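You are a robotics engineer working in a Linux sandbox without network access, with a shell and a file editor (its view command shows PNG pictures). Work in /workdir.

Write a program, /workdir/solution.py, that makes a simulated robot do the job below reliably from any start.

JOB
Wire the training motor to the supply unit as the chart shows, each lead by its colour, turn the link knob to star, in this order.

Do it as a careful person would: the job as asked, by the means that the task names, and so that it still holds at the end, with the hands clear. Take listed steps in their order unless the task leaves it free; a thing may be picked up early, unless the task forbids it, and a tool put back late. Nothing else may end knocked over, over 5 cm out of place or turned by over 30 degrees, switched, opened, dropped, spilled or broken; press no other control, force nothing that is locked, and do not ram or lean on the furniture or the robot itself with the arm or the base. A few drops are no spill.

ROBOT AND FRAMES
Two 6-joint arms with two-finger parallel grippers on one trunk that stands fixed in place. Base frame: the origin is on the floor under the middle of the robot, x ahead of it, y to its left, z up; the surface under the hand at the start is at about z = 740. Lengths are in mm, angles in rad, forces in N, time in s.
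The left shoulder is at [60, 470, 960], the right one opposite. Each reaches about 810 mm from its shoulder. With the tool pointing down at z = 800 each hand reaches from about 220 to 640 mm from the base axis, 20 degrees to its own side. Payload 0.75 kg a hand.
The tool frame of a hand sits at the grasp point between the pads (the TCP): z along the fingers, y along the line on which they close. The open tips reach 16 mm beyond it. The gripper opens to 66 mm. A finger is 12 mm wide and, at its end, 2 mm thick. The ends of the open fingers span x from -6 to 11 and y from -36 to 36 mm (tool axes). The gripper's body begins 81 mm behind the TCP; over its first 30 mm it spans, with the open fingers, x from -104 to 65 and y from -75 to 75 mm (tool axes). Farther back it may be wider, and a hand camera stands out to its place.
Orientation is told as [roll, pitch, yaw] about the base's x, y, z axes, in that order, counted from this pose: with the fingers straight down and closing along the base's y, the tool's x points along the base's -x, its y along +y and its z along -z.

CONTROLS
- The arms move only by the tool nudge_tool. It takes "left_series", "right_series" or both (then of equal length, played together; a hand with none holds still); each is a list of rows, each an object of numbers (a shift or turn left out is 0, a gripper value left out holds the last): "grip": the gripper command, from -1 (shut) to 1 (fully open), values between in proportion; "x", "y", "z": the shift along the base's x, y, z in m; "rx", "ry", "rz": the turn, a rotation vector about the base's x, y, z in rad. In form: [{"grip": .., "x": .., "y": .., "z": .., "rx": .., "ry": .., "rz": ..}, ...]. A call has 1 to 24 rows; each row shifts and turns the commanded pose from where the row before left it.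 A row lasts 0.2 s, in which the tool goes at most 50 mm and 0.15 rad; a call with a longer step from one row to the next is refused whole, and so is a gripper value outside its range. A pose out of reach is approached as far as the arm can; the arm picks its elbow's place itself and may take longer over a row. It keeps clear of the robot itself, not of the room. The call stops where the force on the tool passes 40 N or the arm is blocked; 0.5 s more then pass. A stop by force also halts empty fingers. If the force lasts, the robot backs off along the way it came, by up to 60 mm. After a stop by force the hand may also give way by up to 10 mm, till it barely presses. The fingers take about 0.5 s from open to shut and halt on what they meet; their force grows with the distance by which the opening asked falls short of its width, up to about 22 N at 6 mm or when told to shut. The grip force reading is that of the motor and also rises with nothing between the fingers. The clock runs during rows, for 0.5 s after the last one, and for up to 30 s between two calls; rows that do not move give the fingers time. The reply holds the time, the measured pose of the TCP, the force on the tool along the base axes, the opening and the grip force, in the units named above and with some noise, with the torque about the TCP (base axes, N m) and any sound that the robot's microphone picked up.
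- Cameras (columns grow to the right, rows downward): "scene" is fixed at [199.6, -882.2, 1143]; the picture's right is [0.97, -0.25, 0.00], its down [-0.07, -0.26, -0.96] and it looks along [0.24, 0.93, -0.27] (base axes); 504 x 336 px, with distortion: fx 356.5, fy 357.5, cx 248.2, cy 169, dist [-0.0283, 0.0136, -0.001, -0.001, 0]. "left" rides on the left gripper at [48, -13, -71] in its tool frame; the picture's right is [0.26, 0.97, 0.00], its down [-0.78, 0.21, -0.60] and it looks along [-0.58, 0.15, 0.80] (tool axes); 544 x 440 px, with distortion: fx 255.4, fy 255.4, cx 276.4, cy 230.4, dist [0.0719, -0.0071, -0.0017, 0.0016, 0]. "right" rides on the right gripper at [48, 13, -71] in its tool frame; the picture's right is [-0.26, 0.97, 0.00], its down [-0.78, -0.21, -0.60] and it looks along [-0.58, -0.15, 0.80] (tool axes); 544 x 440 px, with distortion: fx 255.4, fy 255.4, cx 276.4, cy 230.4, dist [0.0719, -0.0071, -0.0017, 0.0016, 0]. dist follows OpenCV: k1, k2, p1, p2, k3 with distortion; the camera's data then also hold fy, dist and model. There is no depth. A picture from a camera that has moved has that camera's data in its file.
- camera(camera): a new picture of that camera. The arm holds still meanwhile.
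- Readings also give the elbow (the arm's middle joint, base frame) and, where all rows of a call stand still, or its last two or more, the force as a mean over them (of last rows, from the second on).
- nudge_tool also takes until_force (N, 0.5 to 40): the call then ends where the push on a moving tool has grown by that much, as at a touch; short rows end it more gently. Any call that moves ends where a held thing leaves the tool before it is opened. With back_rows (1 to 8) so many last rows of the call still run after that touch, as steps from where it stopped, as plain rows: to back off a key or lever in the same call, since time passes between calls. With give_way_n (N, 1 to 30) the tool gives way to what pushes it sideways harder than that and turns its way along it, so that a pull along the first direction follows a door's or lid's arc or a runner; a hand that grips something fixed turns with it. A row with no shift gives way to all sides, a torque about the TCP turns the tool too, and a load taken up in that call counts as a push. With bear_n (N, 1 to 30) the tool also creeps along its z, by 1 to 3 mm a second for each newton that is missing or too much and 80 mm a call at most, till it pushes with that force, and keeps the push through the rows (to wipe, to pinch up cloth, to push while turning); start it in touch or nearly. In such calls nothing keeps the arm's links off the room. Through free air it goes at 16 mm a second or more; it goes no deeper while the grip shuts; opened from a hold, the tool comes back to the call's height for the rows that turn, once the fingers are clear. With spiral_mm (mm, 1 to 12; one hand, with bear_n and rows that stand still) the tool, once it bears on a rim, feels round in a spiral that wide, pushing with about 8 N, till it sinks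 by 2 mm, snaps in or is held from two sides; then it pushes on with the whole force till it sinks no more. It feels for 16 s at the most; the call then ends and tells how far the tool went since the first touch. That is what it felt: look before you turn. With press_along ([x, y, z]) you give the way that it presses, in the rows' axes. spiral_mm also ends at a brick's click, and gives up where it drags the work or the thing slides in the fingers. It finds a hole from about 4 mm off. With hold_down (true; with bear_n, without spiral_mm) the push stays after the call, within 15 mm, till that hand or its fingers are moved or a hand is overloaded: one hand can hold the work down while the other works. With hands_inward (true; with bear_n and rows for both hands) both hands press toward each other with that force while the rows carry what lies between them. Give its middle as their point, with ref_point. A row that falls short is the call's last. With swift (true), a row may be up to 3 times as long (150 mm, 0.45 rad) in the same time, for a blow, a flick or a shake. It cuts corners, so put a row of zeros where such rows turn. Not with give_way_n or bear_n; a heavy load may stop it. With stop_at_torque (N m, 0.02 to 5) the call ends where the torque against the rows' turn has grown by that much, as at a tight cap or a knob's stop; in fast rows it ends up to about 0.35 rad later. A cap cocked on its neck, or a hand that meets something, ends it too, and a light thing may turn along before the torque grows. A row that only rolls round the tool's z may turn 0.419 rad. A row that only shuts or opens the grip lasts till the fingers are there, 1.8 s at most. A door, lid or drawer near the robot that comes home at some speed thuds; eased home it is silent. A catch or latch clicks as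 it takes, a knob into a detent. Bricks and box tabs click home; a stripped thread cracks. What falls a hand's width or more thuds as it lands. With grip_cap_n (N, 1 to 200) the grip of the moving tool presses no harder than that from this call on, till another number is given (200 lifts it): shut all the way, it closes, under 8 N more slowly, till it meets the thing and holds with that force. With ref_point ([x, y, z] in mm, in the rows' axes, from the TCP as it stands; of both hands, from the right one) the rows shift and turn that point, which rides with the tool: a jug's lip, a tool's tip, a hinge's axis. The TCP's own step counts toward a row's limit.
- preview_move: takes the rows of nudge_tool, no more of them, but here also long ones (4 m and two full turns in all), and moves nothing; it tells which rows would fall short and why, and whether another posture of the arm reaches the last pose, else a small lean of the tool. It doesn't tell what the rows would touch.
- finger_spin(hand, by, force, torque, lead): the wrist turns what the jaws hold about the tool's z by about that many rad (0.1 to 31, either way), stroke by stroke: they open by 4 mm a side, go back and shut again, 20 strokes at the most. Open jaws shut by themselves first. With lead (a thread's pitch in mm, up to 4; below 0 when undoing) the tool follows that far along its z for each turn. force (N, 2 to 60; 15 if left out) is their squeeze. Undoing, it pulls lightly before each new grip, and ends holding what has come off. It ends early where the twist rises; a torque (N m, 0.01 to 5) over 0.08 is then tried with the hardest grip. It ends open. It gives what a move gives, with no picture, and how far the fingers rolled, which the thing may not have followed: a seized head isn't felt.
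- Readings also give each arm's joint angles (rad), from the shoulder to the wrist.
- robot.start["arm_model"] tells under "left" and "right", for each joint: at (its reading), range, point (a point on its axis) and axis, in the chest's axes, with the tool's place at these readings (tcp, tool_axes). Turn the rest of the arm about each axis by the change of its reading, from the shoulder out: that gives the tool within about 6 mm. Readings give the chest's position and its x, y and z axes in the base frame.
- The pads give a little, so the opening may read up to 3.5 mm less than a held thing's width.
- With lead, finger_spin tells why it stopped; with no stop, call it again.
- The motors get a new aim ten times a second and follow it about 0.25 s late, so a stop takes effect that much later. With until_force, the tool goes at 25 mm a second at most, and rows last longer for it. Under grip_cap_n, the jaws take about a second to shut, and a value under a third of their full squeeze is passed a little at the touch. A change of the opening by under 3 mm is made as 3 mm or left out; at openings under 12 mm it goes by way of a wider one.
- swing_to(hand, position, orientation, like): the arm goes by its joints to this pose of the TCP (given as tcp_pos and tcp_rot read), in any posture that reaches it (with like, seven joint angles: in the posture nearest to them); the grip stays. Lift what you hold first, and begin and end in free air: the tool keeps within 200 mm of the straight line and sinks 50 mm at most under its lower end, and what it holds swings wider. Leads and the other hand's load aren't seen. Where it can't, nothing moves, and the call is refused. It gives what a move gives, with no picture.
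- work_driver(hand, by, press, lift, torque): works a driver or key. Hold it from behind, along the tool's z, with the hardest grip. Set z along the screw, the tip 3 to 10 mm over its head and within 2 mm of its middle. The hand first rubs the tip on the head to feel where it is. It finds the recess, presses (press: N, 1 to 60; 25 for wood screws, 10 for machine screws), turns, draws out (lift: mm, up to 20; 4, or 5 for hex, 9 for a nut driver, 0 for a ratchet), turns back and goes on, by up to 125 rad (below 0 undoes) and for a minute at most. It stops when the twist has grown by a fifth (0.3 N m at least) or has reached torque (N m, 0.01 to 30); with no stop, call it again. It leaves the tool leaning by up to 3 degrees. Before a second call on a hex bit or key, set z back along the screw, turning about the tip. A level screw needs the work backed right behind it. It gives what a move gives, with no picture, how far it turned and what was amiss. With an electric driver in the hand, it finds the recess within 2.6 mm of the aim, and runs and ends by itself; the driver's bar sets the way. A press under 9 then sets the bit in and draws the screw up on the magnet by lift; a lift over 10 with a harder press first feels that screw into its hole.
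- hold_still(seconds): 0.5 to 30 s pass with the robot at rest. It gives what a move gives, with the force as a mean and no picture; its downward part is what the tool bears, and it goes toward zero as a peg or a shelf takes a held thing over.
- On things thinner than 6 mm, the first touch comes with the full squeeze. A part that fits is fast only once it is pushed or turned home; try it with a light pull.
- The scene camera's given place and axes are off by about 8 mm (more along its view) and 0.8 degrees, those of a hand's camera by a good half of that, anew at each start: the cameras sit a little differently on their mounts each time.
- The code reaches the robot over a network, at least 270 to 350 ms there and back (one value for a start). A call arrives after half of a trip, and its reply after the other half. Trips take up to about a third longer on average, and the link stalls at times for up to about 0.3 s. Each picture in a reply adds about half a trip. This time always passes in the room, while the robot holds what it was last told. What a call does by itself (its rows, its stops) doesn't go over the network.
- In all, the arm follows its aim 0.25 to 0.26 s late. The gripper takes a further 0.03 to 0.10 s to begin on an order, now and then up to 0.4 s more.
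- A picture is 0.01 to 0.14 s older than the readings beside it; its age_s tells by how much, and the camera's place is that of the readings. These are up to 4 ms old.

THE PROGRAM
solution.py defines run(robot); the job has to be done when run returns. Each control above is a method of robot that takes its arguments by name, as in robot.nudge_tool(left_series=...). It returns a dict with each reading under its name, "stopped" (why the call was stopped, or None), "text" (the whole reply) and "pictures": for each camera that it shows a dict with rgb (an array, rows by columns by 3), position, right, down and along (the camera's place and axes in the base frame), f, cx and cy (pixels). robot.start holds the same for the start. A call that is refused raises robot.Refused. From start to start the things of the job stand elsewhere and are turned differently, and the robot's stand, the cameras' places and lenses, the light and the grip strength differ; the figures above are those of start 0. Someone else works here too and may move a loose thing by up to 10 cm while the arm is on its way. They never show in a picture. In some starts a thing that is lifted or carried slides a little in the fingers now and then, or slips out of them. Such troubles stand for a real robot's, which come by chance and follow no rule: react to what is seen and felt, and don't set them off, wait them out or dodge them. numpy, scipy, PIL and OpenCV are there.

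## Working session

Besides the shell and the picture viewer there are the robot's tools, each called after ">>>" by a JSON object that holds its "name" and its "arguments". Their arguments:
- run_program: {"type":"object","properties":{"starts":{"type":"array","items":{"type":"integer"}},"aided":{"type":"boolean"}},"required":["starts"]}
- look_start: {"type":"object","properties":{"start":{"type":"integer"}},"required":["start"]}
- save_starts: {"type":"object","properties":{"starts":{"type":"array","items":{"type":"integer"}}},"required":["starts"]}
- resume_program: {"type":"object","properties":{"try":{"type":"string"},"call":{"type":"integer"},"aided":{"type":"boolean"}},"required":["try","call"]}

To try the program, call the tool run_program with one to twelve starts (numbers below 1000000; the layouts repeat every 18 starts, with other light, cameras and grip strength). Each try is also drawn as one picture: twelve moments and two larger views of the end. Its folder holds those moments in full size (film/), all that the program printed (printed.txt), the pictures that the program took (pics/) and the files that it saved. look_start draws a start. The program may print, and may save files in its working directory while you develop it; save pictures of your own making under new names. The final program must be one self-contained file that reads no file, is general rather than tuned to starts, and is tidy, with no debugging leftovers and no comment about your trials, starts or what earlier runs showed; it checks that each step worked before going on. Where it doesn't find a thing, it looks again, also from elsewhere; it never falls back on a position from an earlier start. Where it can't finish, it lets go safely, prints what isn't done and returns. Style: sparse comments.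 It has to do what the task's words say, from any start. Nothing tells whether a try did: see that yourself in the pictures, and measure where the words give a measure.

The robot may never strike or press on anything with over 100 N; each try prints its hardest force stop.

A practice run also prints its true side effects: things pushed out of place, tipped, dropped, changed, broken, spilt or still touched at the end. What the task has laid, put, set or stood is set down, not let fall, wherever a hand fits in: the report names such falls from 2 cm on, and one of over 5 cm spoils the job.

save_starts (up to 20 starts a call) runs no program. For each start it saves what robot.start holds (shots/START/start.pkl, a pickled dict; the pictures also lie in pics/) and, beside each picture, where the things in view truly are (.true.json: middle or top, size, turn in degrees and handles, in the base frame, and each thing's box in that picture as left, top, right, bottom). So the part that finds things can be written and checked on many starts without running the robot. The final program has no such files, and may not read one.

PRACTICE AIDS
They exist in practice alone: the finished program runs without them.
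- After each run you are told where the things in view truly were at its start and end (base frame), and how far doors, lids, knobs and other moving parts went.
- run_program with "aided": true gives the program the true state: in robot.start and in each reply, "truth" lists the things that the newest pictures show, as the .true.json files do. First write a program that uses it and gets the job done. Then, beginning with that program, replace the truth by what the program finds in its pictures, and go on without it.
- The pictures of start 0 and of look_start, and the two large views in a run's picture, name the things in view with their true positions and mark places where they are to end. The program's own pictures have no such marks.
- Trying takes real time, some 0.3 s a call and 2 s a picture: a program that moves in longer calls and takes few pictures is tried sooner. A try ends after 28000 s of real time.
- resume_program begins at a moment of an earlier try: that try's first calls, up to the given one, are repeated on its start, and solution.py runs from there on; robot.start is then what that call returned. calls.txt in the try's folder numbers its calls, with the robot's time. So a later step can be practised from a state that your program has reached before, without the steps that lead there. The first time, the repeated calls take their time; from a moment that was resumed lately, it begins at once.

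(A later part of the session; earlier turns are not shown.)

```bash
cd /workdir && cat src/g_job.py
```

```text
# The job: each plug is picked up, carried to its socket and pushed home; then the knob is turned.

PIN_LENGTH = PIN_TIP - HALF_BODY
HOLE_SEARCH = [(0, 0), (0, 0), (2.2, 0), (-2.2, 0), (0, 2.5), (0, -2.5)]


def levelled(axes):
    """The plug's axes without their roll."""
    left = unit(np.cross(UP, axes[:, 0]))
    return np.column_stack([axes[:, 0], left, np.cross(axes[:, 0], left)])


def in_hand(plug, p, R):
    """The plug in the tool's axes, as the fingers centre and square it."""
    place, along = R.T @ (plug.place - p) * [1, 0, 1], unit(R.T @ plug.axes[:, 0] * [1, 0, 1])
    left = np.array([0.0, -np.sign(along[0]), 0.0])
    return Plug(plug.colour, place, np.column_stack([along, left, np.cross(along, left)]))


def on_tool(held, p, R):
    return Plug(held.colour, p + R @ held.place, R @ held.axes)


class Grasp:
    """The fingertips' place on a plug, the hand's pitch and roll about it, and the opening on the way in."""

    def __init__(self, along=-4, aside=0, rise=-2.3, pitch=0.26, roll=0.0, opening=24):
        self.spot, self.pitch, self.roll, self.opening = np.array([along, aside, rise]), pitch, roll, opening

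    def pose(self, plug):
        axes = levelled(plug.axes)
        R = axes @ turn([self.roll, 0, 0]) @ attitude(0, -self.pitch, 0)
        return plug.place + axes @ self.spot - R @ FINGERTIP, R

    def hold(self):
        plug = Plug(None, np.zeros(3), np.eye(3))
        return in_hand(plug, *self.pose(plug))


class Job(Site):
    def __init__(self, robot):
        super().__init__(robot)
        self.failures, self.starred = {}, False

    def socket(self, name, colour):
        return self.units[name].sockets[self.wiring[colour][name]]

    def socket_pose(self, arm, name, colour, held):
        """A cost and the hand's attitude for this socket, rolled as far as it takes to reach it; None if none does."""
        box, tip, options = self.units[name], held.at([PIN_TIP, 0, 0]), []
        home = self.socket(name, colour) + PIN_LENGTH * box.axes[:, 0]
        others = [plug.solid() for plug in self.seated.values()]
        for roll in np.arange(-12, 42, 3):
            R = box.axes @ turn([-arm.side * np.radians(roll), 0, 0]) @ held.axes.T
            p = home - R @ tip
            if arm.stretch(p, R) <= REACH and self.clearance(p, R, 20, [box.solid()]) > 1:
                room = self.clearance(p, R, 20, others)
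                strain = max(0, arm.stretch(p, R) - REACH + 30)
                options.append((abs(roll) + 0.7 * strain + 8 * max(0, 4 - room), R))
        return min(options, key=lambda option: option[0], default=None)

    def hands_for(self, name, colour):
        """The arms that reach this socket, the better first, each with the best pitch of its grasp."""
        best = []
        for arm in self.arms:
            poses = [(self.socket_pose(arm, name, colour, Grasp(pitch=pitch).hold()), pitch) for pitch in np.radians([15, 21, 27])]
            costs = [(pose[0] + 120 * pitch + 60 * (arm is not self.arms[name == "motor"]), pitch) for pose, pitch in poses if pose]
            if costs:
                best.append((*min(costs), arm))
        return [(arm, pitch) for _, pitch, arm in sorted(best, key=lambda option: option[0])]

    def plan_grasp(self, arm, plug, bench_map, pitch=None):
        """The least costly grasp: one fit for a socket if its pitch is given, else any that lifts the plug."""
        solids = [s for s in self.solids() if s.distance(plug.place) < 200]
        others = [p.solid() for c in COLOURS for p in bench_map.plugs(c)
                  if p.score > 0.8 and 10 < np.linalg.norm(p.place - plug.place) < 70]
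        clutter = np.max([bench_map.maps[c] for c in COLOURS if c != plug.colour], axis=0)
        failed = [grasp for place, grasp in self.failures.get(plug.colour, ()) if np.linalg.norm(place - plug.place) < 30]
        axes, options = levelled(plug.axes), []
        places = (-4, -8, -1) if pitch else (-4, -11, 4, 11, -21)
        pitches = (pitch,) if pitch else np.radians([15, 0, 30, 45, -20])
        rolls = np.radians([0, 8, -8, 16, -16] if pitch else [0, 15, -15, 26, -26, 35, -35])
        for along, (opening, aside), rise, tilt, roll in itertools.product(
                places, ((26, 0), (21, 0), (21, 2), (21, -2), (18, 0)), (-2.8, -1.2, 0.4), pitches, rolls):
            gap = opening / 2 - abs(aside) - HALF_WIDTH
            cost = 0.12 * abs(along + 4) + 2.5 / gap + 0.5 * (rise + 2.8) + 6 * abs(roll) + 2 * abs(tilt - pitches[0])
            swept = np.array([[x, side * y, 0] for side in (1, -1) for x in along + np.linspace(-6, 6, 5)
                              for y in np.linspace(8.5, opening / 2 + side * aside + 4, 4)])
            cost += (12 if rise < -2 else 5) * bench_map.value(clutter, plug.place + swept @ axes.T).mean()
            cost += sum(3 for g in failed if abs(g.spot[0] - along) < 2 and abs(g.roll - roll) < 0.2)
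            options.append((cost, Grasp(along, aside, rise, tilt, roll, opening)))
        best = (np.inf, None)
        for cost, grasp in sorted(options, key=lambda option: option[0]):
            if cost >= best[0]:
                break
            p, R = grasp.pose(plug)
            low = min(c[2] for side in (1, -1) for c in p + finger_corners(grasp.opening, side)[:4] @ R.T)
            if low < min(self.bench(p), plug.place[2] - HALF_WIDTH) + 0.8 or arm.stretch(p, R) > REACH:
                continue
            room = self.clearance(p, R, grasp.opening, solids)
            if room > 1.5 and arm.reaches(p, R):
                cost += 0.6 * max(0, 5 - room) + 1.5 * max(0, 1.5 - self.clearance(p, R, grasp.opening, others))
                best = min(best, (cost, grasp), key=lambda option: option[0])
        note("grasp", best[0], best[1] and (best[1].spot, np.degrees([best[1].pitch, best[1].roll]), best[1].opening))  #D
        return best[1]

    def find_again(self, arm, plug):
        """Looks at a loose plug from above and sets it where it lies now; returns the picture and its map."""
        for _ in range(3):
            view = self.look_down(arm, plug.place, np.arctan2(plug.axes[1, 0], plug.axes[0, 0]))
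            keep("above " + plug.colour, view)  #D
            bench_map = BenchMap([view], self.solids(3), plug.place[:2] - 150, plug.place[:2] + 150, self.bench(plug.place) + 7.5)
            found = self.plugs_in([view], bench_map, plug.colour)
            if not found:
                break
            now = min(found, key=lambda p: np.linalg.norm(p.place - plug.place) - 150 * p.score)
            settled = np.linalg.norm(now.place - plug.place) < 35
            plug.place, plug.axes = now.place, now.axes
            if settled:
                return view, bench_map
        self.loose.remove(plug)
        raise Trouble(f"the {plug.colour} plug is not where it was")

    def pick_up(self, arm, plug, grasp, above):
        self.failures.setdefault(plug.colour, []).append((plug.place, grasp))
        p, R = grasp.pose(plug)
        arm.grip(grasp.opening)
        self.travel(arm, p - 19 * R[:, 2], R)
        near = arm.look()
        keep("near " + plug.colour, near)  #D
        seen = fit_plug(plug, [above, near], ON_BENCH, self.solids(), LYING)
        check = fit_plug(seen, [near], (0.5, 0.5, 0.5, 0.02, 0.02, 0.02), self.solids())
        note("near", seen.place, seen.place[2] - self.bench(seen.place), np.degrees(seen.axes[2, :2]), seen.score, check.score, truth(arm, seen))  #D
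        if check.score < 0.5:
            raise Trouble(f"the {plug.colour} plug has moved")
        p, R = grasp.pose(seen)
        for back in (10, 4, 0):
            if arm.move(p - back * R[:, 2], R):
                raise Trouble(f"the fingers met something at the {plug.colour} plug")
        if (p - arm.pose[0]) @ R[:, 2] > 1.0:
            arm.move(p, R)
        note("  down", (arm.pose[0] - p) @ seen.axes, arm.force)  #D
        if (p - arm.pose[0]) @ R[:, 2] > 2.5:
            raise Trouble(f"the fingers do not get down beside the {plug.colour} plug")
        arm.grip(0)
        held = in_hand(seen, *arm.pose)
        note("shut", arm.opening, held.place, np.degrees(np.arcsin(held.axes[2, 0])), truth(arm, on_tool(held, *arm.pose)))  #D
        if not (10.5 if grasp.spot[0] > -HALF_BODY else 3) < arm.opening < 13.5:
            arm.grip(grasp.opening)
            raise Trouble(f"the fingers did not close on the {plug.colour} plug")
        arm.held = held
        self.loose.remove(plug)
        up, back = p - 25 * R[:, 2], p - 25 * R[:, 2] - 15 * seen.axes[:, 0]
        arm.move(back if self.clearance(back, R, arm.opening, self.solids(), held) > 4 else up, R, via=[(p - 10 * R[:, 2], R)])

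    def put_down(self, arm, toward=None):
        """Lays the held plug on an open part of the bench, near the given place or else near the hand."""
        held, (p0, R0) = arm.held, arm.pose
        now = on_tool(held, p0, R0)
        goal, yaw = now.place if toward is None else toward, np.arctan2(now.axes[1, 0], now.axes[0, 0])
        front = min(box.middle[0] for box in self.units.values())
        ends = [p.place for p in [*self.loose, *self.seated.values()] if p.colour == held.colour]

        def cost(spot):
            crowd = sum(max(0, 75 - np.linalg.norm(spot - p.place)) for p in self.loose)
            return np.linalg.norm((spot - goal)[:2]) + 5 * crowd + sum(3 * max(0, np.linalg.norm(spot - e) - 440) for e in ends)

        spots = [np.array([x, y, self.bench([x, y])]) for x in np.arange(front - 120, 280, -25) for y in np.arange(-300, 301, 25)]
        for spot in sorted(spots, key=cost)[:40]:
            R = turn(yaw * UP) @ held.axes.T
            p = spot + HALF_WIDTH * UP - R @ held.place
            p[2] += 1.5 + max(0, spot[2] - (p + hand_shape(13) @ R.T)[:, 2].min())
            if arm.reaches(p, R) and self.clearance(p, R, 26, self.solids(), held) > 8:
                self.travel(arm, p + 12 * UP, R)
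                arm.move(p, R, step=6)
                break
        note("put down", on_tool(held, *arm.pose).place, arm.opening)  #D
        if arm.opening > 2:
            self.loose.append(on_tool(held, *arm.pose))
        self.let_go(arm)

    def let_go(self, arm):
        arm.ease()
        arm.grip(20)
        arm.held, (p, R) = None, arm.pose
        arm.move(arm.pulled_in(p - 30 * R[:, 2], R), R, via=[(p - 12 * R[:, 2], R)])

    def check_hold(self, arm):
        """Sees how the plug sits in the fingers now; returns the picture."""
        held = arm.held
        if arm.opening < 2:
            arm.held = None
            raise Trouble(f"the {held.colour} plug has slipped out")
        view = arm.look()
        keep("held " + held.colour, view, held=(held.place, held.axes))  #D
        seen = fit_plug(on_tool(held, view.tcp, view.tool), [view], (3, 0.4, 2, 0.02, 0.08, 0.02), search=SLIPPED)
        now = Plug(held.colour, view.tool.T @ (seen.place - view.tcp), view.tool.T @ seen.axes)
        change = (now.at([PIN_TIP, 0, 0]) - held.at([PIN_TIP, 0, 0])) @ held.axes
        note("hold", arm.opening, seen.score, change, np.degrees(held.axes[:, 2] @ now.axes[:, 0]), truth(arm, on_tool(now, *arm.pose)))  #D
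        if seen.score < 0.5 or not 10.5 < arm.opening < 13.5:
            raise Trouble(f"the {held.colour} plug sits badly in the fingers")
        arm.held = now
        return view

    def enter(self, arm, name, offset):
        """Brings the pin into the hole; returns how far in it is."""
        colour, box = arm.held.colour, self.units[name]
        socket, way = self.socket(name, colour), box.axes[:, 0]
        for _ in range(3):
            pose, tip = self.socket_pose(arm, name, colour, arm.held), arm.held.at([PIN_TIP, 0, 0])
            if pose is None:
                raise Trouble(f"the {colour} plug cannot go in as it is held")
            R = pose[1]
            self.travel(arm, socket - 18 * way + R @ ([0, -7 * arm.side, 0] - tip), R)
            view = self.check_hold(arm)
            if np.linalg.norm(arm.held.at([PIN_TIP, 0, 0]) - tip) < 6:
                break
        else:
            raise Trouble(f"the {colour} plug keeps sliding in the fingers")
        R, tip = (self.socket_pose(arm, name, colour, arm.held) or pose)[1], arm.held.at([PIN_TIP, 0, 0])
        ring = sight_ring(view, socket, box.axes, 2.5, lambda points: on_tool(arm.held, view.tcp, view.tool).solid().hides(view, points))  #D
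        note("ring", None if ring is None else ring - socket, "roll", np.degrees(np.arcsin((R @ arm.held.axes)[2, 1])), arm.stretch(*arm.pose))  #D
        # Along the camera's line of sight to the tip, so that an error in its distance does no harm.
        sight, hole = R @ unit(tip - arm.chain.mount[0]), socket + box.axes @ [0, *offset]
        for gap in (12, 7, 3, 0, -2.5):
            arm.move(hole - gap * sight - R @ tip, R)
            note("  in", gap, arm.pose[0] + arm.pose[1] @ tip - (hole - gap * sight), truth(arm, on_tool(arm.held, *arm.pose)))  #D
        for force in (4, 7, 9, 10, 11, 12):
            arm.push(tip, way, force, R)
            note("  slide", force, arm.pose[0] + arm.pose[1] @ tip - socket, arm.force, truth(arm, on_tool(arm.held, *arm.pose)))  #D
            if self.depth(arm, name) > 11:
                break
        return self.depth(arm, name)

    def depth(self, arm, name):
        plug = on_tool(arm.held, *arm.pose)
        return (plug.at([PIN_TIP, 0, 0]) - self.socket(name, plug.colour)) @ self.units[name].axes[:, 0]

    def push_home(self, arm, name):
        """Pushes harder and harder until the plug snaps in."""
        tip, way = arm.held.at([PIN_TIP, 0, 0]), self.units[name].axes[:, 0]
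        for force in (15, 18, 21, 23, 25, 27, 29, 31):
            if "snap" in arm.heard:
                break
            arm.push(tip, way, force)
            note("  push", force, arm.pose[0] + arm.pose[1] @ tip - self.socket(name, arm.held.colour), arm.force, arm.heard, truth(arm, on_tool(arm.held, *arm.pose)))  #D
        arm.ease()
        return "snap" in arm.heard

    def draw_out(self, arm, name):
        arm.ease()
        tip, way, R = arm.held.at([PIN_TIP, 0, 0]), self.units[name].axes[:, 0], arm.pose[1]
        for force in (3, 4, 5, 6, 8, 10, 12):
            if self.depth(arm, name) < 4:
                break
            arm.push(tip, -way, force, R)
        arm.ease()
        arm.move(arm.pose[0] - (self.depth(arm, name) + 12) * way, R, step=8)

    def insert(self, arm, name):
        colour = arm.held.colour
        for offset in HOLE_SEARCH:
            arm.heard = ""
            if self.enter(arm, name, offset) > 7 and self.push_home(arm, name):
                break
            note("MISSED")  #D
            keep("missed " + colour, arm.look(), held=(arm.held.place, arm.held.axes))  #D
            self.draw_out(arm, name)
        else:
            raise Trouble(f"the {colour} plug does not go into the {name}'s socket")
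        way = self.units[name].axes[:, 0]
        left = unit(np.cross(np.cross(way, arm.pose[1] @ arm.held.axes[:, 1]), way))
        home = Plug(colour, self.socket(name, colour) - HALF_BODY * way, np.column_stack([way, left, np.cross(way, left)]))
        keep("pushed " + colour, arm.look(), held=(arm.held.place, arm.held.axes), home=(home.place, home.axes))  #D
        self.let_go(arm)
        self.seated[name, colour] = home
        self.failures.pop(colour, None)
        keep("left " + colour, arm.look(), home=(home.place, home.axes))  #D
        note("SEATED", name, colour, truth(arm, home))  #D

    def shadows(self, name, colour, plug):
        """Whether a plug on the bench lies under a lead that is put into this socket."""
        ahead, aside, _ = (plug.place - self.socket(name, colour)) @ self.units[name].axes
        return -105 < ahead < 10 and abs(aside) < 65

    def next_task(self):
        """The plug to take next and the unit that it goes to."""
        options, between = [], np.mean([box.middle[1] for box in self.units.values()])
        for plug in self.loose:
            twins = [p.place[1] for p in self.loose if p.colour == plug.colour and p is not plug]
            names = self.open_sockets(plug.colour)
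            name = names[0] if plug.place[1] > (twins + [between])[0] else names[-1]
            socket, arm = self.socket(name, plug.colour), self.arms[name == "motor"]
            cost = 0.01 * arm.side * socket[1] + 8 * (not arm.busy) + 12 * len(self.failures.get(plug.colour, ()))
            cost += 20 * sum(self.shadows(name, plug.colour, p) for p in self.loose if p is not plug)
            options.append((cost, plug, name))
        return min(options, key=lambda option: option[0])[1:]

    def connect(self, plug, name):
        """Puts the plug into its socket, or else moves it to where it can be taken better."""
        hands = self.hands_for(name, plug.colour)
        if not hands:
            raise Trouble(f"the {name}'s socket for the {plug.colour} lead is out of reach")
        within = [arm for arm in self.arms if np.linalg.norm((plug.place - arm.chain.points[1])[:2]) < 700]
        arm, pitch = ([hand for hand in hands if hand[0] in within] or hands)[0]
        if arm not in within:
            arm, pitch = self.arms[int(plug.place[1] < 0)], None
        note("TASK", plug.colour, name, arm.hand, pitch and np.degrees(pitch), plug.place)  #D
        state(self)  #D
        above, bench_map = self.find_again(arm, plug)
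        grasp = pitch and self.plan_grasp(arm, plug, bench_map, pitch)
        if grasp:
            self.pick_up(arm, plug, grasp, above)
            return self.insert(arm, name)
        for arm in sorted(self.arms, key=lambda other: other is not arm):
            grasp = self.plan_grasp(arm, plug, bench_map)
            if grasp:
                self.pick_up(arm, plug, grasp, above)
                return self.put_down(arm, self.socket(name, plug.colour) + [-150, 60 * hands[0][0].side, 0])
        self.failures.setdefault(plug.colour, []).append((plug.place, Grasp()))
        raise Trouble(f"the {plug.colour} plug cannot be grasped where it lies")

    def recover(self):
        for arm in self.arms:
            arm.ease()
            if arm.held:
                self.put_down(arm)

    def wire(self):
        scanned = True
        for _ in range(24):
            if len(self.seated) == 10:
                return
            try:
                if not self.loose:
                    self.scan(spare=scanned)
                    scanned = True
                    continue
                plug, name = self.next_task()
                if not self.arms[name == "motor"].busy and not scanned:
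                    self.scan()
                    scanned = True
                    continue
                scanned = False
                self.connect(plug, name)
            except Trouble as trouble:
                note("TROUBLE", trouble)  #D
                self.recover()


def run(robot):
    job = Job(robot)
    job.survey()
    job.wire()
    for arm in job.arms:
        job.rest(arm)
```

```bash
cd /workdir && cat src/a_base.py src/f_site.py
```

```text
"""Wire the training motor to the supply unit as the chart shows, then turn the link knob to star."""
import functools
import itertools

import cv2
import numpy as np
from scipy import ndimage, sparse
from scipy.optimize import least_squares
from scipy.sparse.linalg import spsolve
from scipy.spatial.transform import Rotation

HANDS = ("left", "right")
JOINTS = [0, 1, 3, 4, 5, 6]
UP = np.array([0.0, 0.0, 1.0])
BENCH = 740.0
TOOL_DOWN = np.diag([-1.0, 1.0, -1.0])
# A finger's cross-sections: z, least and greatest x, inner and outer y beyond half the opening.
FINGER = [(16, -2.5, 7, 0.3, 2.3), (0, -9, 10, 2.0, 8.7), (-20, -18, 14, 4.0, 17.7), (-38, -26, 22, 5.5, 29),
          (-68, -34, 27, 5.5, 30)]


def unit(v):
    v = np.asarray(v, float)
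    return v / np.linalg.norm(v, axis=-1, keepdims=True)


def turn(vector):
    return Rotation.from_rotvec(vector).as_matrix()


def turn_between(a, b):
    return Rotation.from_matrix(b @ a.T).as_rotvec()


def attitude(roll=0.0, pitch=0.0, yaw=0.0):
    return Rotation.from_euler("xyz", [roll, pitch, yaw]).as_matrix() @ TOOL_DOWN


def skew(v):
    return np.cross(np.eye(3), v[..., None, :])


def finger_corners(opening, side):
    """The corners of a finger's cross-sections, in the tool's axes."""
    return np.array([[x, side * (opening / 2 + y), z] for z, front, back, inner, outer in FINGER
                     for x in (front, back) for y in (inner, outer)])


class Chain:
    """An arm's kinematics, with the errors of its joint readings and of its camera's mount."""

    def __init__(self, start, hand):
        model = start["arm_model"][hand]
        chest = np.array(start["chest position"], float)
        self.at = np.array(model["at"])[JOINTS]
        self.limits = np.array(model["range"])[JOINTS]
        self.points = np.array(model["point"])[JOINTS] + chest
        self.axes = unit(np.array(model["axis"])[JOINTS])
        self.tcp = np.array(model["tcp"]) + chest
        self.tool = Rotation.from_matrix(np.array(model["tool_axes"]).T).as_matrix()
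        place, axes = camera_pose(start["pictures"][hand])
        self.mount = self.tool.T @ (place - self.tcp), self.tool.T @ axes
        self.error = np.zeros(12)
        self.tint = np.zeros(2)

    def links(self, q):
        R, t, points, axes = np.eye(3), np.zeros(3), [], []
        for point, axis, step in zip(self.points, self.axes, turn(self.axes * (q - self.at)[:, None])):
            points.append(R @ point + t)
            axes.append(R @ axis)
            t = t + R @ (point - step @ point)
            R = R @ step
        return R @ self.tcp + t, R @ self.tool, np.array(points), np.array(axes)

    def pose(self, q):
        return self.links(q)[:2]

    def true_pose(self, q):
        return self.pose(q + self.error[:6])

    def solve(self, p, R, q):
        """The joints near q for this pose, or None where it is out of reach."""
        q = np.array(q, float)
        for _ in range(40):
            p0, R0, points, axes = self.links(q)
            miss = np.r_[p - p0, 200 * turn_between(R0, R)]
            if np.linalg.norm(miss) < 0.005:
                return q
            J = np.r_[np.cross(axes, p0 - points).T, 200 * axes.T]
            step = np.linalg.solve(J.T @ J + 4 * np.eye(6), J.T @ miss)
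            q += step * min(1.0, 0.4 / np.abs(step).max())
        return None

    def camera(self, q):
        p, R = self.true_pose(q)
        return p + R @ (self.mount[0] + self.error[6:9]), R @ turn(self.error[9:]) @ self.mount[1]

    def camera_slopes(self, q):
        """How the camera's place and turn change with each of the twelve errors."""
        _, R, points, axes = self.links(q + self.error[:6])
        place, none = self.camera(q)[0], np.zeros((3, 3))
        return np.block([[np.cross(axes, place - points).T, R, none], [axes.T, none, R]])


def camera_pose(picture):
    axes = np.column_stack([picture[k] for k in ("right", "down", "along")])
    return np.array(picture["position"], float), Rotation.from_matrix(axes).as_matrix()


class View:
    """A hand camera's picture with the joints at which it was taken."""

    def __init__(self, picture, chain, q, opening):
        self.rgb, self.chain, self.opening = picture["rgb"], chain, opening
        self.f = np.array([picture["f"], picture.get("fy", picture["f"])])
        self.centre = np.array([picture["cx"], picture["cy"]])
        self.dist = np.array(picture.get("dist", np.zeros(5)), float)
        place, axes = camera_pose(picture)
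        R = axes @ chain.mount[1].T
        exact = chain.solve(place - R @ chain.mount[0], R, q)
        self.q = q if exact is None else exact
        self.update()

    def update(self):
        self.place, self.axes = self.chain.camera(self.q)
        self.tcp, self.tool = self.chain.true_pose(self.q)
        self.finger_distance = self.measure_fingers()

    def project(self, points):
        local = (np.asarray(points, float) - self.place) @ self.axes
        depth = np.maximum(local[..., 2], np.hypot(local[..., 0], local[..., 1]) / 2.5)
        x, y = local[..., 0] / depth, local[..., 1] / depth
        r2 = x * x + y * y
        k1, k2, p1, p2, k3 = self.dist
        s = 1 + r2 * (k1 + r2 * (k2 + r2 * k3))
        bent = np.stack([x * s + 2 * p1 * x * y + p2 * (r2 + 2 * x * x),
                         y * s + 2 * p2 * x * y + p1 * (r2 + 2 * y * y)], -1)
        return bent * self.f + self.centre

    def straighten(self, pixels):
        K = np.array([[self.f[0], 0, self.centre[0]], [0, self.f[1], self.centre[1]], [0, 0, 1]])
        pixels = np.asarray(pixels, float).reshape(-1, 1, 2)
        return cv2.undistortPointsIter(pixels, K, self.dist, None, None, (3, 20, 1e-8))[:, 0]

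    def sample(self, image, points):
        pixels = self.project(points).astype(np.float32)
        flat = pixels.reshape(-1, pixels.shape[-2], 2)
        values = cv2.remap(image, flat[..., 0], flat[..., 1], cv2.INTER_LINEAR)
        return values.reshape(pixels.shape[:-1] + image.shape[2:])

    def rays(self, straight):
        return unit(np.c_[straight, np.ones(len(straight))] @ self.axes.T)

    def shows(self, points, margin=3):
        """Which of the points are in the picture and clear of the fingers."""
        free = np.pad(~self.fingers(margin)[2:-2, 2:-2], 2).astype(np.float32)
        return self.sample(free, points) > 0.99

    def fingers(self, margin):
        """Where the fingers hide the scene."""
        return self.finger_distance <= margin

    def measure_fingers(self):
        mask = np.zeros(self.rgb.shape[:2], np.uint8)
        for side in (1, -1):
            pixels = self.project(self.tcp + finger_corners(self.opening, side) @ self.tool.T)
            for k in range(0, len(pixels) - 4, 4):
                cv2.fillConvexPoly(mask, cv2.convexHull(np.round(pixels[k:k + 8]).astype(np.int32)), 1)
        return np.minimum(cv2.distanceTransform(1 - mask, cv2.DIST_L2, 3), 255).astype(np.uint8)


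# The bench: what stands and lies where, and how the hands get about on it.

# Poses for the left hand, mirrored for the right: x, y, z, roll, pitch, yaw.
BENCH_VIEWS = [(320, 380, 1000, 0.0, 0.1, 0.0), (450, 350, 1000, 0.0, 0.05, 0.2), (470, 170, 990, -0.2, 0.05, -0.1),
               (380, 100, 1000, -0.15, -0.1, 0.0), (300, 120, 1000, 0.0, 0.1, 0.2)]
UNIT_VIEWS = [(400, 40, 930, -0.4, 0.1, 1.1), (400, 80, 885, -0.45, -0.3, 0.0), (330, 60, 890, -0.2, -0.55, -0.3),
              (330, 200, 890, 0.1, -0.55, -0.2), (380, 320, 885, 0.2, -0.35, -0.6), (410, 350, 950, 0.0, -0.35, -1.2)]
SPARE_VIEWS = [(360, 260, 1050, 0.0, -0.45, -0.2), (360, 120, 1060, -0.2, -0.4, 0.2), (300, 30, 960, -0.3, -0.45, 0.0),
               (340, 300, 940, 0.2, -0.5, 0.2)]
REST = (300, 430, 1020, 0.0, 0.0, 0.0)
FINGERTIP = np.array([2.25, 0.0, 16.0])
SIGHT = unit([-0.24, 0.0, 0.97])


def leaning(arm, p, angle):
    """A turn that leans the hand back toward its shoulder."""
    return turn(angle * unit(np.cross(UP, arm.chain.points[1] - p)))


class Site:
    def __init__(self, robot):
        self.arms = [Arm(robot, hand) for hand in HANDS]
        self.units, self.wiring, self.loose, self.seated = {}, None, [], {}
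        self.slope = np.array([0.0, 0.0, BENCH])

    def bench(self, p):
        return self.slope @ [p[0], p[1], 1]

    def solids(self, margin=0.0, but=None):
        solids = [box.solid(margin) for box in self.units.values()]
        if "motor" in self.units:
            box = self.units["motor"]
            solids += [Solid(box.middle + box.axes @ centre, box.axes, size) for centre, size in
                       (([55, 0, 43], [40, 40, 22]), ([145, 0, 8], [110, 150, 112]))]
        return solids + [plug.solid() for plug in self.seated.values() if plug is not but]

    def clearance(self, p, R, opening, solids, held=None):
        shape = hand_shape(round(opening))
        if held is not None:
            shape = np.vstack([shape, held.at(BODY), held.at(PIN[-12:])])
        points = p + shape @ R.T
        return min([s.distance(points).min() for s in solids if s.distance(p) < 220], default=99.0)

    def travel(self, arm, p, R):
        """Up, across and down, by the lowest way that is clear."""
        for other in self.arms:
            if other is not arm and other.busy:
                self.rest(other)
        arm.busy = True
        solids, held, (p0, R0) = self.solids(), arm.held, arm.pose
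        ends = [(p0, R0), (np.asarray(p, float), R)]
        room = min(6.0, *(self.clearance(a, b, arm.opening, solids, held) - 1 for a, b in ends))
        short = bool(np.linalg.norm(p - p0) < 40 and np.linalg.norm(turn_between(R0, R)) < 0.3)
        for height in (0,) * short + (90, 125, 160, 210):
            tops = [(arm.pulled_in(np.r_[a[:2], max(a[2], self.bench(a) + height)], b), b) for a, b in ends]
            rise = arm.line([tops[0]], 45, slow=False) if np.linalg.norm(tops[0][0] - p0) > 2 else []
            across = arm.sweep((rise or [arm.q])[-1], arm.posture(*tops[1])) if height else []
            path = rise + across + arm.line([ends[1]], 30, start=(rise + across or [arm.q])[-1])
            if all(self.clearance(*arm.chain.true_pose(q), arm.opening, solids, held) > room for q in path):
                if arm.follow(path):
                    raise Trouble(f"the {arm.hand} hand met something on its way")
                return
        raise Trouble(f"the {arm.hand} hand has no clear way")

    def visit(self, arm, pose):
        x, y, z, roll, pitch, yaw = pose
        self.travel(arm, np.array([x, y * arm.side, z], float), attitude(roll * arm.side, pitch, yaw * arm.side))

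    def rest(self, arm):
        self.visit(arm, REST)
        arm.busy = False

    def look_around(self, arm, poses):
        views = []
        for pose in poses:
            self.visit(arm, pose)
            arm.grip(FULL_OPENING)
            views.append(arm.look())
            keep("survey", views[-1])  #D
        return views

    def look_down(self, arm, target, yaw, distance=210.0, pitch=0.0):
        """A picture with the target in the part that the fingers leave free."""
        for lean in np.radians(np.arange(0, 41, 5)):
            for twist in (0, 0.6, -0.6):
                R = leaning(arm, target, lean) @ attitude(0, pitch, yaw + twist)
                p = target - R @ (arm.chain.mount[0] + distance * SIGHT)
                if arm.reaches(p, R) and self.clearance(p, R, FULL_OPENING, self.solids()) > 8:
                    self.travel(arm, p, R)
                    arm.grip(FULL_OPENING)
                    return arm.look()
        raise Trouble(f"the {arm.hand} hand cannot look at {np.round(target)}")

    def survey(self):
        """Calibrates the arms, and finds the units, the wiring and the plugs."""
        chains = [arm.chain for arm in self.arms]
        for arm in self.arms:
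            self.rest(arm)
        views = [v for arm in self.arms for v in self.look_around(arm, BENCH_VIEWS + UNIT_VIEWS)]
        for attempt in range(2):
            support, marks = calibrate(chains, views)
            note("support", support)  #D
            for chain in chains:
                chain.tint = mat_tint([v for v in views if v.chain is chain])
            colour_maps.cache_clear()
            self.units = find_units(views)
            if len(self.units) == 2:
                plane = chart_plane(self.units["supply"], marks)
                self.wiring = plane and read_chart(chart_picture(plane, self.units, views))
            borne = [sum(n >= 15 for n, v in zip(support, views) if v.chain is chain) for chain in chains]
            note("units", list(self.units), self.wiring, borne)  #D
            if self.wiring and min(borne) >= 4 or attempt:
                break
            views += [v for arm in self.arms for v in self.look_around(arm, SPARE_VIEWS)]
        if not self.wiring:
            raise Trouble("the chart cannot be read" if len(self.units) == 2 else "the units were not found")
        tracks = ring_tracks(self.units, views)
        for box in self.units.values():
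            fit_unit(box, views, tracks)
        self.slope[2] = np.mean([box.middle[2] for box in self.units.values()]) - SOCKET_HEIGHT
        for arm, name in zip(self.arms[::-1], ("motor", "supply")):
            views += self.look_at_sockets(arm, self.units[name])
        tracks = ring_tracks(self.units, views)
        calibrate(chains, views, [t for t in tracks.values() if len(t) > 2])
        for box in self.units.values():
            fit_unit(box, views, tracks)
            note(box.name, box.middle, np.degrees(box.yaw), [len(tracks[box.name, k]) for k in range(5)])  #D
        LOG["err"] = {a.hand: a.chain.error.copy() for a in self.arms}  #D
        self.find_loose(views)
        points = [p.place - HALF_WIDTH * UP for p in self.loose]
        points = np.array(points + [s - SOCKET_HEIGHT * UP for box in self.units.values() for s in box.sockets[::2]])
        terms = np.c_[points[:, :2], np.ones(len(points))]
        self.slope = least_squares(lambda x: np.r_[terms @ x - points[:, 2], 100 * x[:2]], self.slope, loss="cauchy").x
        note("bench", self.slope * [1e3, 1e3, 1], terms @ self.slope - points[:, 2])  #D

    def look_at_sockets(self, arm, box):
        views = []
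        for socket in box.sockets[::2]:
            for lean in np.radians(np.arange(0, 36, 5)):
                R = leaning(arm, socket, lean) @ attitude(0, -0.3, box.yaw)
                p = socket + box.axes @ [-75, 0, 25]
                if arm.reaches(p, R) and self.clearance(p, R, arm.opening, self.solids()) > 15:
                    self.travel(arm, p, R)
                    views.append(arm.look())
                    keep("sockets", views[-1])  #D
                    break
        return views

    def plugs_in(self, views, bench_map, colour):
        """The plugs of a colour on a map whose outlines the best of the pictures bear out."""
        found, solids = [], self.solids()
        for guess in bench_map.plugs(colour)[:6]:
            guess.place[2] = self.bench(guess.place) + HALF_WIDTH
            near = [v for v in views if v.shows(guess.at(BODY)).all() and unit(v.place - guess.place)[2] > 0.6]
            near = sorted(near, key=lambda v: np.linalg.norm(v.place - guess.place))[:3]
            if near:
                plug = fit_plug(guess, near, ON_BENCH, solids, LYING)
                LOG["cands"].append((len(LOG["calls"]), colour, plug.place, guess.score, plug.score, len(near)))  #D
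                if plug.score > 0.62 and all(np.linalg.norm(plug.place - p.place) > 22 for p in found):
                    found.append(Plug(colour, plug.place, plug.axes, plug.score + 0.5 * guess.score))
        return sorted(found, key=lambda p: -p.score)

    def find_loose(self, views):
        bench_map = BenchMap(views, self.solids(4), (190, -560), (640, 560), self.bench([400, 0]) + 7.5)
        self.loose = [plug for colour in COLOURS if self.open_sockets(colour)
                      for plug in self.plugs_in(views, bench_map, colour)[:len(self.open_sockets(colour))]]
        note("loose", *[f"{p.colour}{p.place[:2].astype(int)}{p.score:.2f}" for p in self.loose])  #D

    def scan(self, spare=False):
        arms = sorted(self.arms, key=lambda arm: not arm.busy)
        self.find_loose([v for arm in arms for v in self.look_around(arm, BENCH_VIEWS + UNIT_VIEWS[1:5] * spare)])

    def open_sockets(self, colour):
        return [name for name in RINGS if (name, colour) not in self.seated]
```

```bash
cd /workdir && cat src/e_plug.py devhead.py devtail.py exp_a.py build.py
```

```text
# Plugs. A plug's own axes: along its pin, to the left, up; its place is the middle of its body.

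HALF_BODY, HALF_WIDTH, PIN_TIP, TAIL_END = 16.0, 6.5, 32.0, 28.0
BODY = np.array([corner * (np.array([HALF_BODY, HALF_WIDTH, HALF_WIDTH]) - 1.1 * (1 - axis))
                 for corner in itertools.product((-1, 1), repeat=3) for axis in np.eye(3)])


def round_part(*sections):
    angles = np.arange(12) * np.pi / 6
    return np.array([[x, r * np.cos(a), r * np.sin(a)] for x, r in sections for a in angles])


TAIL = round_part((-HALF_BODY, 4.4), (-TAIL_END, 2.5))
CORD = round_part((-TAIL_END, 2.5), (-TAIL_END - 10, 4.0))
PIN = round_part((HALF_BODY, 2.0), (PIN_TIP - 1.4, 2.0), (PIN_TIP, 0.9))


def changes(x=(0,), y=(0,), z=(0,), pitch=(0,), yaw=(0,)):
    return np.array(list(itertools.product(x, y, z, (0,), pitch, yaw)), float)


LYING = changes(np.arange(-4, 4.1), np.arange(-2, 2.1), (-2, 0, 2, 5), (-0.12, 0, 0.12), (-0.1, 0, 0.1))
ON_BENCH = (3, 3, 2.5, 0.03, 0.06, 0.15)
SLIPPED = changes(x=np.arange(-7, 7.1, 0.7), z=np.arange(-7, 4.1), pitch=np.arange(-0.36, 0.37, 0.04))


class Plug:
    def __init__(self, colour, place, axes, score=0.0):
        self.colour, self.place, self.axes, self.score = colour, np.array(place, float), axes, score

    def at(self, local):
        return self.place + np.asarray(local, float) @ self.axes.T

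    def moved(self, change):
        """Shifted and turned in its own axes."""
        return Plug(self.colour, self.at(change[:3]), self.axes @ turn(change[3:]), self.score)

    def solid(self):
        return Solid(self.at([-2, 0, 0]), self.axes, [2 * HALF_BODY + 12, 2 * HALF_WIDTH, 2 * HALF_WIDTH])


class BenchMap:
    """The colours on a patch of the bench, seen from above."""
    CELL = 1.25

    def __init__(self, views, solids, low, high, height):
        self.low, self.height = np.array(low, float), height
        x, y = np.meshgrid(*(np.arange(a, b, self.CELL) for a, b in zip(low, high)), indexing="ij")
        points = np.dstack([x, y, np.full_like(x, height)])
        names = COLOURS + ("mat",)
        total, weight = np.zeros(x.shape + (len(names),), np.float32), np.zeros(x.shape, np.float32)
        for view in views:
            toward = view.place - points
            distance = np.linalg.norm(toward, axis=2)
            steep = toward[..., 2] / distance
            shown = view.shows(points) & (steep > 0.5) & (distance < 520)
            for solid in solids:
                shown[shown] = ~solid.hides(view, points[shown])
            if shown.any():
                maps, worth = colour_maps(view), (shown * steep ** 4 * (300 / distance) ** 2).astype(np.float32)
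                total += worth[..., None] * np.dstack([view.sample(maps[c], points) for c in names])
                weight += worth
        self.known = (weight > 0).astype(np.float32)
        self.maps = dict(zip(names, (total / np.maximum(weight, 1e-6)[..., None]).transpose(2, 0, 1)))

    def value(self, image, points):
        cells = (np.asarray(points)[..., :2] - self.low) / self.CELL
        return ndimage.map_coordinates(image, np.moveaxis(cells, -1, 0), order=1)

    def plugs(self, colour):
        """Whatever looks like a plug of this colour, the best first."""
        own = self.maps[colour]
        core = cv2.GaussianBlur(own, (0, 0), 3.5 / self.CELL)
        around = cv2.blur(self.maps["mat"], (45, 45)) / np.maximum(cv2.blur(self.known, (45, 45)), 0.05)
        peaks = np.argwhere((core == ndimage.maximum_filter(core, 9)) & (core > 0.55) & (around > 0.3))
        parts = [np.array(list(itertools.product(x, y)), float) for x, y in (
            (np.linspace(-14, 14, 8), (-4.5, -1.5, 1.5, 4.5)), (np.linspace(-14, 14, 8), (-12, 12)),
            (np.linspace(-38, -20, 6), (0,)), ((-30, -26, -22, 22, 26, 30), (-7.5, 7.5)), ((40, 43, 46), (-3, 0, 3)),
            ((24, 28), (0,)))]
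        weights = (1, -0.6, 0.35, -0.4, -0.3, 0 if colour == "grey" else -0.15)
        yaws = np.arange(72) * np.pi / 36
        frames = turn(yaws[:, None] * UP)
        shifts = np.array(list(itertools.product(np.arange(-8, 8.1, 2), (-1.5, 0, 1.5))))
        found = []
        for peak in sorted(peaks, key=lambda k: -core[tuple(k)])[:25]:
            centre = self.low + peak * self.CELL
            score = sum(w * self.value(own, centre + np.einsum("aij,spj->aspi", frames[:, :2, :2], shifts[:, None] + part)).mean(2)
                        for w, part in zip(weights, parts))
            a, s = np.unravel_index(score.argmax(), score.shape)
            found.append(Plug(colour, np.r_[centre + frames[a, :2, :2] @ shifts[s], self.height - 1], frames[a], score.max()))
            found[-1].score *= 0.5 + 0.5 * self.cord(found[-1])
        best = []
        for plug in sorted(found, key=lambda p: -p.score):
            if plug.score > 0.5 and all(np.linalg.norm(plug.place - p.place) > 22 for p in best):
                best.append(plug)
        return best

    def cord(self, plug):
        """How plainly a thin cord of its colour runs over the mat from the plug's tail, from 0 to 1."""
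        run = np.arange(0, 45, 3.0)
        start, first, second = np.array(list(itertools.product(np.linspace(-0.3, 0.3, 7), *[np.linspace(-0.04, 0.04, 9)] * 2))).T
        heading = start[:, None] + first[:, None] * np.minimum(run, 21) + second[:, None] * np.maximum(run - 21, 0)
        along = np.dstack([-np.cos(heading), np.sin(heading), 0 * heading]) @ plug.axes.T
        line, aside = plug.at([-TAIL_END, 0, 0]) + 3 * np.cumsum(along, 1), 7 * np.cross(UP, along)
        own, mat = self.maps[plug.colour], self.maps["mat"]
        beside = np.maximum(*(self.value(own, line + k * aside) for k in (1, -1)))
        on_mat = 0.3 + 0.7 * np.minimum(*(self.value(mat, line + k * aside) for k in (1, -1)))
        seen = self.value(self.known, line)
        plain = ramp(self.value(own, line) - beside, 0.1, 0.5) * on_mat
        return float(np.max((plain * seen + 0.5 * (1 - seen)).mean(1)))


def outline(plug, view):
    """Points on the plug's visible edges, in its own axes, with their normals in the picture and their kind."""
    parts = {"body": BODY, "tail": TAIL, "pin": PIN, "cord": CORD}
    pixels = {name: view.project(plug.at(part)).astype(np.float32) for name, part in parts.items()}
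    hulls = {name: cv2.convexHull(p, returnPoints=False)[:, 0] for name, p in pixels.items()}
    points, normals, kinds = [], [], []
    for name in ("body", "tail", "pin"):
        others = [pixels[other][hulls[other]] for other in parts if other != name]
        for i, j in zip(hulls[name], np.roll(hulls[name], -1)):
            a, b = pixels[name][i], pixels[name][j]
            n = int(min(np.round(np.linalg.norm(b - a) / 2 + 0.2), 40))
            normal = unit([b[1] - a[1], a[0] - b[0] + 1e-9])
            normal *= np.sign(normal @ (a - pixels[name].mean(0)))
            for share in (np.arange(n) + 0.5) / n:
                if all(cv2.pointPolygonTest(o, tuple(map(float, a + share * (b - a))), True) < -1.5 for o in others):
                    points.append(parts[name][i] + share * (parts[name][j] - parts[name][i]))
                    normals.append(normal)
                    kinds.append(name)
    return np.array(points), np.array(normals), np.array(kinds)


class EdgeFinder:
    """How well the edges in a picture bear out a plug's outline."""
    OFFSETS = np.arange(-16, 16.01, 0.5)

    def __init__(self, view, colour, solids):
        self.view, self.solids, maps = view, solids, colour_maps(view)
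        self.own = maps[colour] + {"black": 0.6 * maps["grey"], "grey": 0.4 * maps["black"]}.get(colour, 0)
        self.image = cv2.GaussianBlur(view.rgb.astype(np.float32), (0, 0), 0.6)
        self.free = np.pad(~view.fingers(3)[2:-2, 2:-2], 2).astype(np.float32)

    def profiles(self, plug):
        """Across each outline point: edges of the right kind, edges of any kind, and how the point moves with the plug."""
        local, normals, kinds = outline(plug, self.view)
        points = plug.at(local)
        keep = self.view.sample(self.free, points) > 0.99
        for solid in self.solids:
            keep &= ~solid.hides(self.view, points)
        if keep.sum() < 8:
            return (np.zeros((0, len(self.OFFSETS))),) * 2 + (np.zeros((0, 6)), kinds[:0])
        local, normals, kinds, pixels = local[keep], normals[keep], kinds[keep], self.view.project(points[keep])
        lines = (pixels[:, None] + self.OFFSETS[:, None] * normals[:, None]).astype(np.float32)
        image, own, free = (cv2.remap(a, lines[..., 0], lines[..., 1], cv2.INTER_LINEAR) for a in (self.image, self.own, self.free))
        slope = np.linalg.norm(ndimage.gaussian_filter1d(image, 1.2, axis=1, order=1), axis=2) * (free > 0.99)
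        level = np.sqrt(image.mean((1, 2)))[:, None]
        own = np.pad(ndimage.uniform_filter1d(own, 4, axis=1), ((0, 0), (4, 4)), mode="edge")
        inner, outer, edge = own[:, :-8], own[:, 8:], slope / (slope + 0.9 * level + 1e-6)
        fitting = np.where(kinds[:, None] == "pin", 0.7 * (1 - 0.8 * outer), 0.1 + 0.2 * inner + 0.7 * ramp(inner - outer, 0, 0.7))
        moves = [self.view.project(plug.moved(d).at(local)) - pixels for d in 1e-3 * np.eye(6)]
        return fitting * edge, edge * ramp(inner, 0.1, 0.5), np.einsum("kni,ni->nk", moves, normals) / 1e-3, kinds


def fit_plug(plug, views, spread, solids=(), search=None):
    """The pose near the given one that fits the pictures; its score is the share of the outline that is borne out."""
    finders, start, change = [EdgeFinder(v, plug.colour, solids) for v in views], plug, np.zeros(6)
    offsets, prior = EdgeFinder.OFFSETS, np.diag(np.array(spread, float) ** -2)
    for window in (None,) * 2 * (search is not None) + (3.0, 2.0, 1.5, 1.2, 1.2):
        strength, plain, J, kinds = (np.concatenate(a) for a in zip(*(f.profiles(plug) for f in finders)))
        if len(J) < 25:
            return Plug(plug.colour, start.place, start.axes)
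        if window is None:
            index = np.clip(np.round(2 * ((search - change) @ J.T - offsets[0])).astype(int), 0, len(offsets) - 1)
            gain = ndimage.gaussian_filter1d(strength, 1.5, axis=1)[np.arange(len(J)), index].sum(1)
            change = search[np.argmax(gain - 0.25 * np.sum(search ** 2 * np.diag(prior), 1))]
        else:
            near = strength * np.exp(-0.5 * (offsets / window) ** 2)
            peak = offsets[near.argmax(1)]
            weight = (strength * (np.abs(offsets - peak[:, None]) <= 1.5)) ** 4
            miss, sure = weight @ offsets / (weight.sum(1) + 1e-12), near.max(1)
            weight = sure / (1 + (miss / (0.6 * window)) ** 2)
            change = change + np.linalg.solve((J.T * weight) @ J + prior, (J.T * weight) @ miss - prior @ change)
        plug = start.moved(change)
    borne = (plain[np.arange(len(J)), near.argmax(1)] > 0.2) & (np.abs(miss) < 1.5)
    plug.score = float(np.mean(borne[kinds != "pin"]))
    return plug

import pickle, time
LOG = dict(views=[], calls=[], notes=[])
_TXT = open("log.txt", "w")
np.set_printoptions(precision=2, suppress=True, linewidth=220)
def note(*a):
    _TXT.write(f"[{len(LOG['calls'])}] " + " ".join(str(round(float(x), 2)) if isinstance(x, (float, np.floating)) else str(x) for x in a) + "\n"); _TXT.flush()
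def keep(tag, view, **info):
    LOG["views"].append(dict(tag=tag, call=len(LOG["calls"]), rgb=view.rgb, f=view.f, centre=view.centre, dist=view.dist, q=view.q, opening=view.opening,
        hand="left" if view.chain.points[0][1] > 0 else "right", error=view.chain.error.copy(), **info))
    note("view", len(LOG["views"]) - 1, tag)
class Recorder:
    def __init__(self, robot):
        self._r = robot; self.start = robot.start; self.Refused = robot.Refused; LOG["start"] = dict(robot.start)
    def __getattr__(self, name):
        f = getattr(self._r, name)
        def g(**k):
            o = f(**k)
            LOG["calls"].append((name, k, {a: b for a, b in o.items() if a != "pictures"}))
            return o
        return g
def dump():
    pickle.dump(LOG, open("log.pkl", "wb"))
def truth(arm, plug):
    t = [np.array(x["centre"]) for x in arm.reply.get("truth", []) if x["name"] == plug.colour + " plug"]
    if not t: return ""
    c = plug.at([8, 0, 0]); t = min(t, key=lambda x: np.linalg.norm(x - c))
    return f"T{t.astype(int)} e{np.round(c - t, 1)}"
LOG["cands"] = []; LOG["states"] = {}
def state(job):
    P = lambda p: (p.colour, p.place.copy(), p.axes.copy(), p.score)
    LOG["states"][len(LOG["calls"])] = dict(arms=[dict(error=a.chain.error.copy(), tint=a.chain.tint, play=a.play.copy(), asked=a.asked, busy=a.busy, q=a.q.copy(), opening=a.opening) for a in job.arms],
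        units={n: (u.middle.copy(), u.yaw) for n, u in job.units.items()}, wiring=job.wiring, slope=job.slope.copy(), loose=[P(p) for p in job.loose], seated={k: P(p) for k, p in job.seated.items()})
def restore(robot, run, call):
    D = pickle.load(open(f"/workdir/runs/{run}/log.pkl", "rb")); S = D["states"][call]
    robot.start = LOG["start"] = D["start"]; LOG["truth"] = D["truth"]; job = Job(robot)
    for a, s in zip(job.arms, S["arms"]):
        a.chain.error, a.chain.tint, a.play, a.asked, a.busy, a.q, a.opening = (s[k] for k in ("error", "tint", "play", "asked", "busy", "q", "opening"))
    job.units = {n: Unit(n, *u) for n, u in S["units"].items()}; job.wiring, job.slope = S["wiring"], S["slope"]
    job.loose = [Plug(*p) for p in S["loose"]]; job.seated = {k: Plug(*p) for k, p in S["seated"].items()}
    return job
_run = run
def run(robot):
    robot = Recorder(robot)
    LOG["truth"] = robot.start.get("truth")
    try: _run(robot)
    finally: dump()

def setup(robot, run):
    D = pickle.load(open(f"/workdir/runs/{run}/log.pkl", "rb"))
    now = robot.start; robot.start = D["start"]
    job = Job(robot)
    for a in job.arms:
        a.chain.error = D["err"][a.hand]; a.read(now)
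    return D, job

def run(robot):
    D, job = setup(robot, "013_start8")
    arm = job.arms[0]
    held = Plug("green", *D["views"][31]["held"]); tip = held.at([PIN_TIP, 0, 0])
    socket, way = np.array([532.43, 2.81, 790.46]), np.array([1.0, 0, 0])
    for gone in arm.press(tip, way, np.arange(8, 40, 2)):
        note("  push", arm.pose[0] + arm.pose[1] @ tip - socket, arm.force, arm.reply["left_moment"], arm.reply.get("heard"), arm.reply["stopped"], truth(arm, on_tool(held, *arm.pose)))
        if arm.reply.get("heard"): break
    note("  eased", arm.pose[0] + arm.pose[1] @ tip - socket, arm.force, truth(arm, on_tool(held, *arm.pose)))
import glob,sys,re
src=''.join(open(f).read() for f in sorted(glob.glob('/workdir/src/*.py')))
if 'final' in sys.argv: src=''.join(l for l in src.splitlines(True) if not l.rstrip().endswith('#D'))
else: src+=open('/workdir/devhead.py').read()+''.join(open(f).read() for f in sys.argv[1:])+open('/workdir/devtail.py').read()
compile(src,'solution.py','exec'); open('/workdir/solution.py','w').write(src); print(src.count('\n'),'lines')
```

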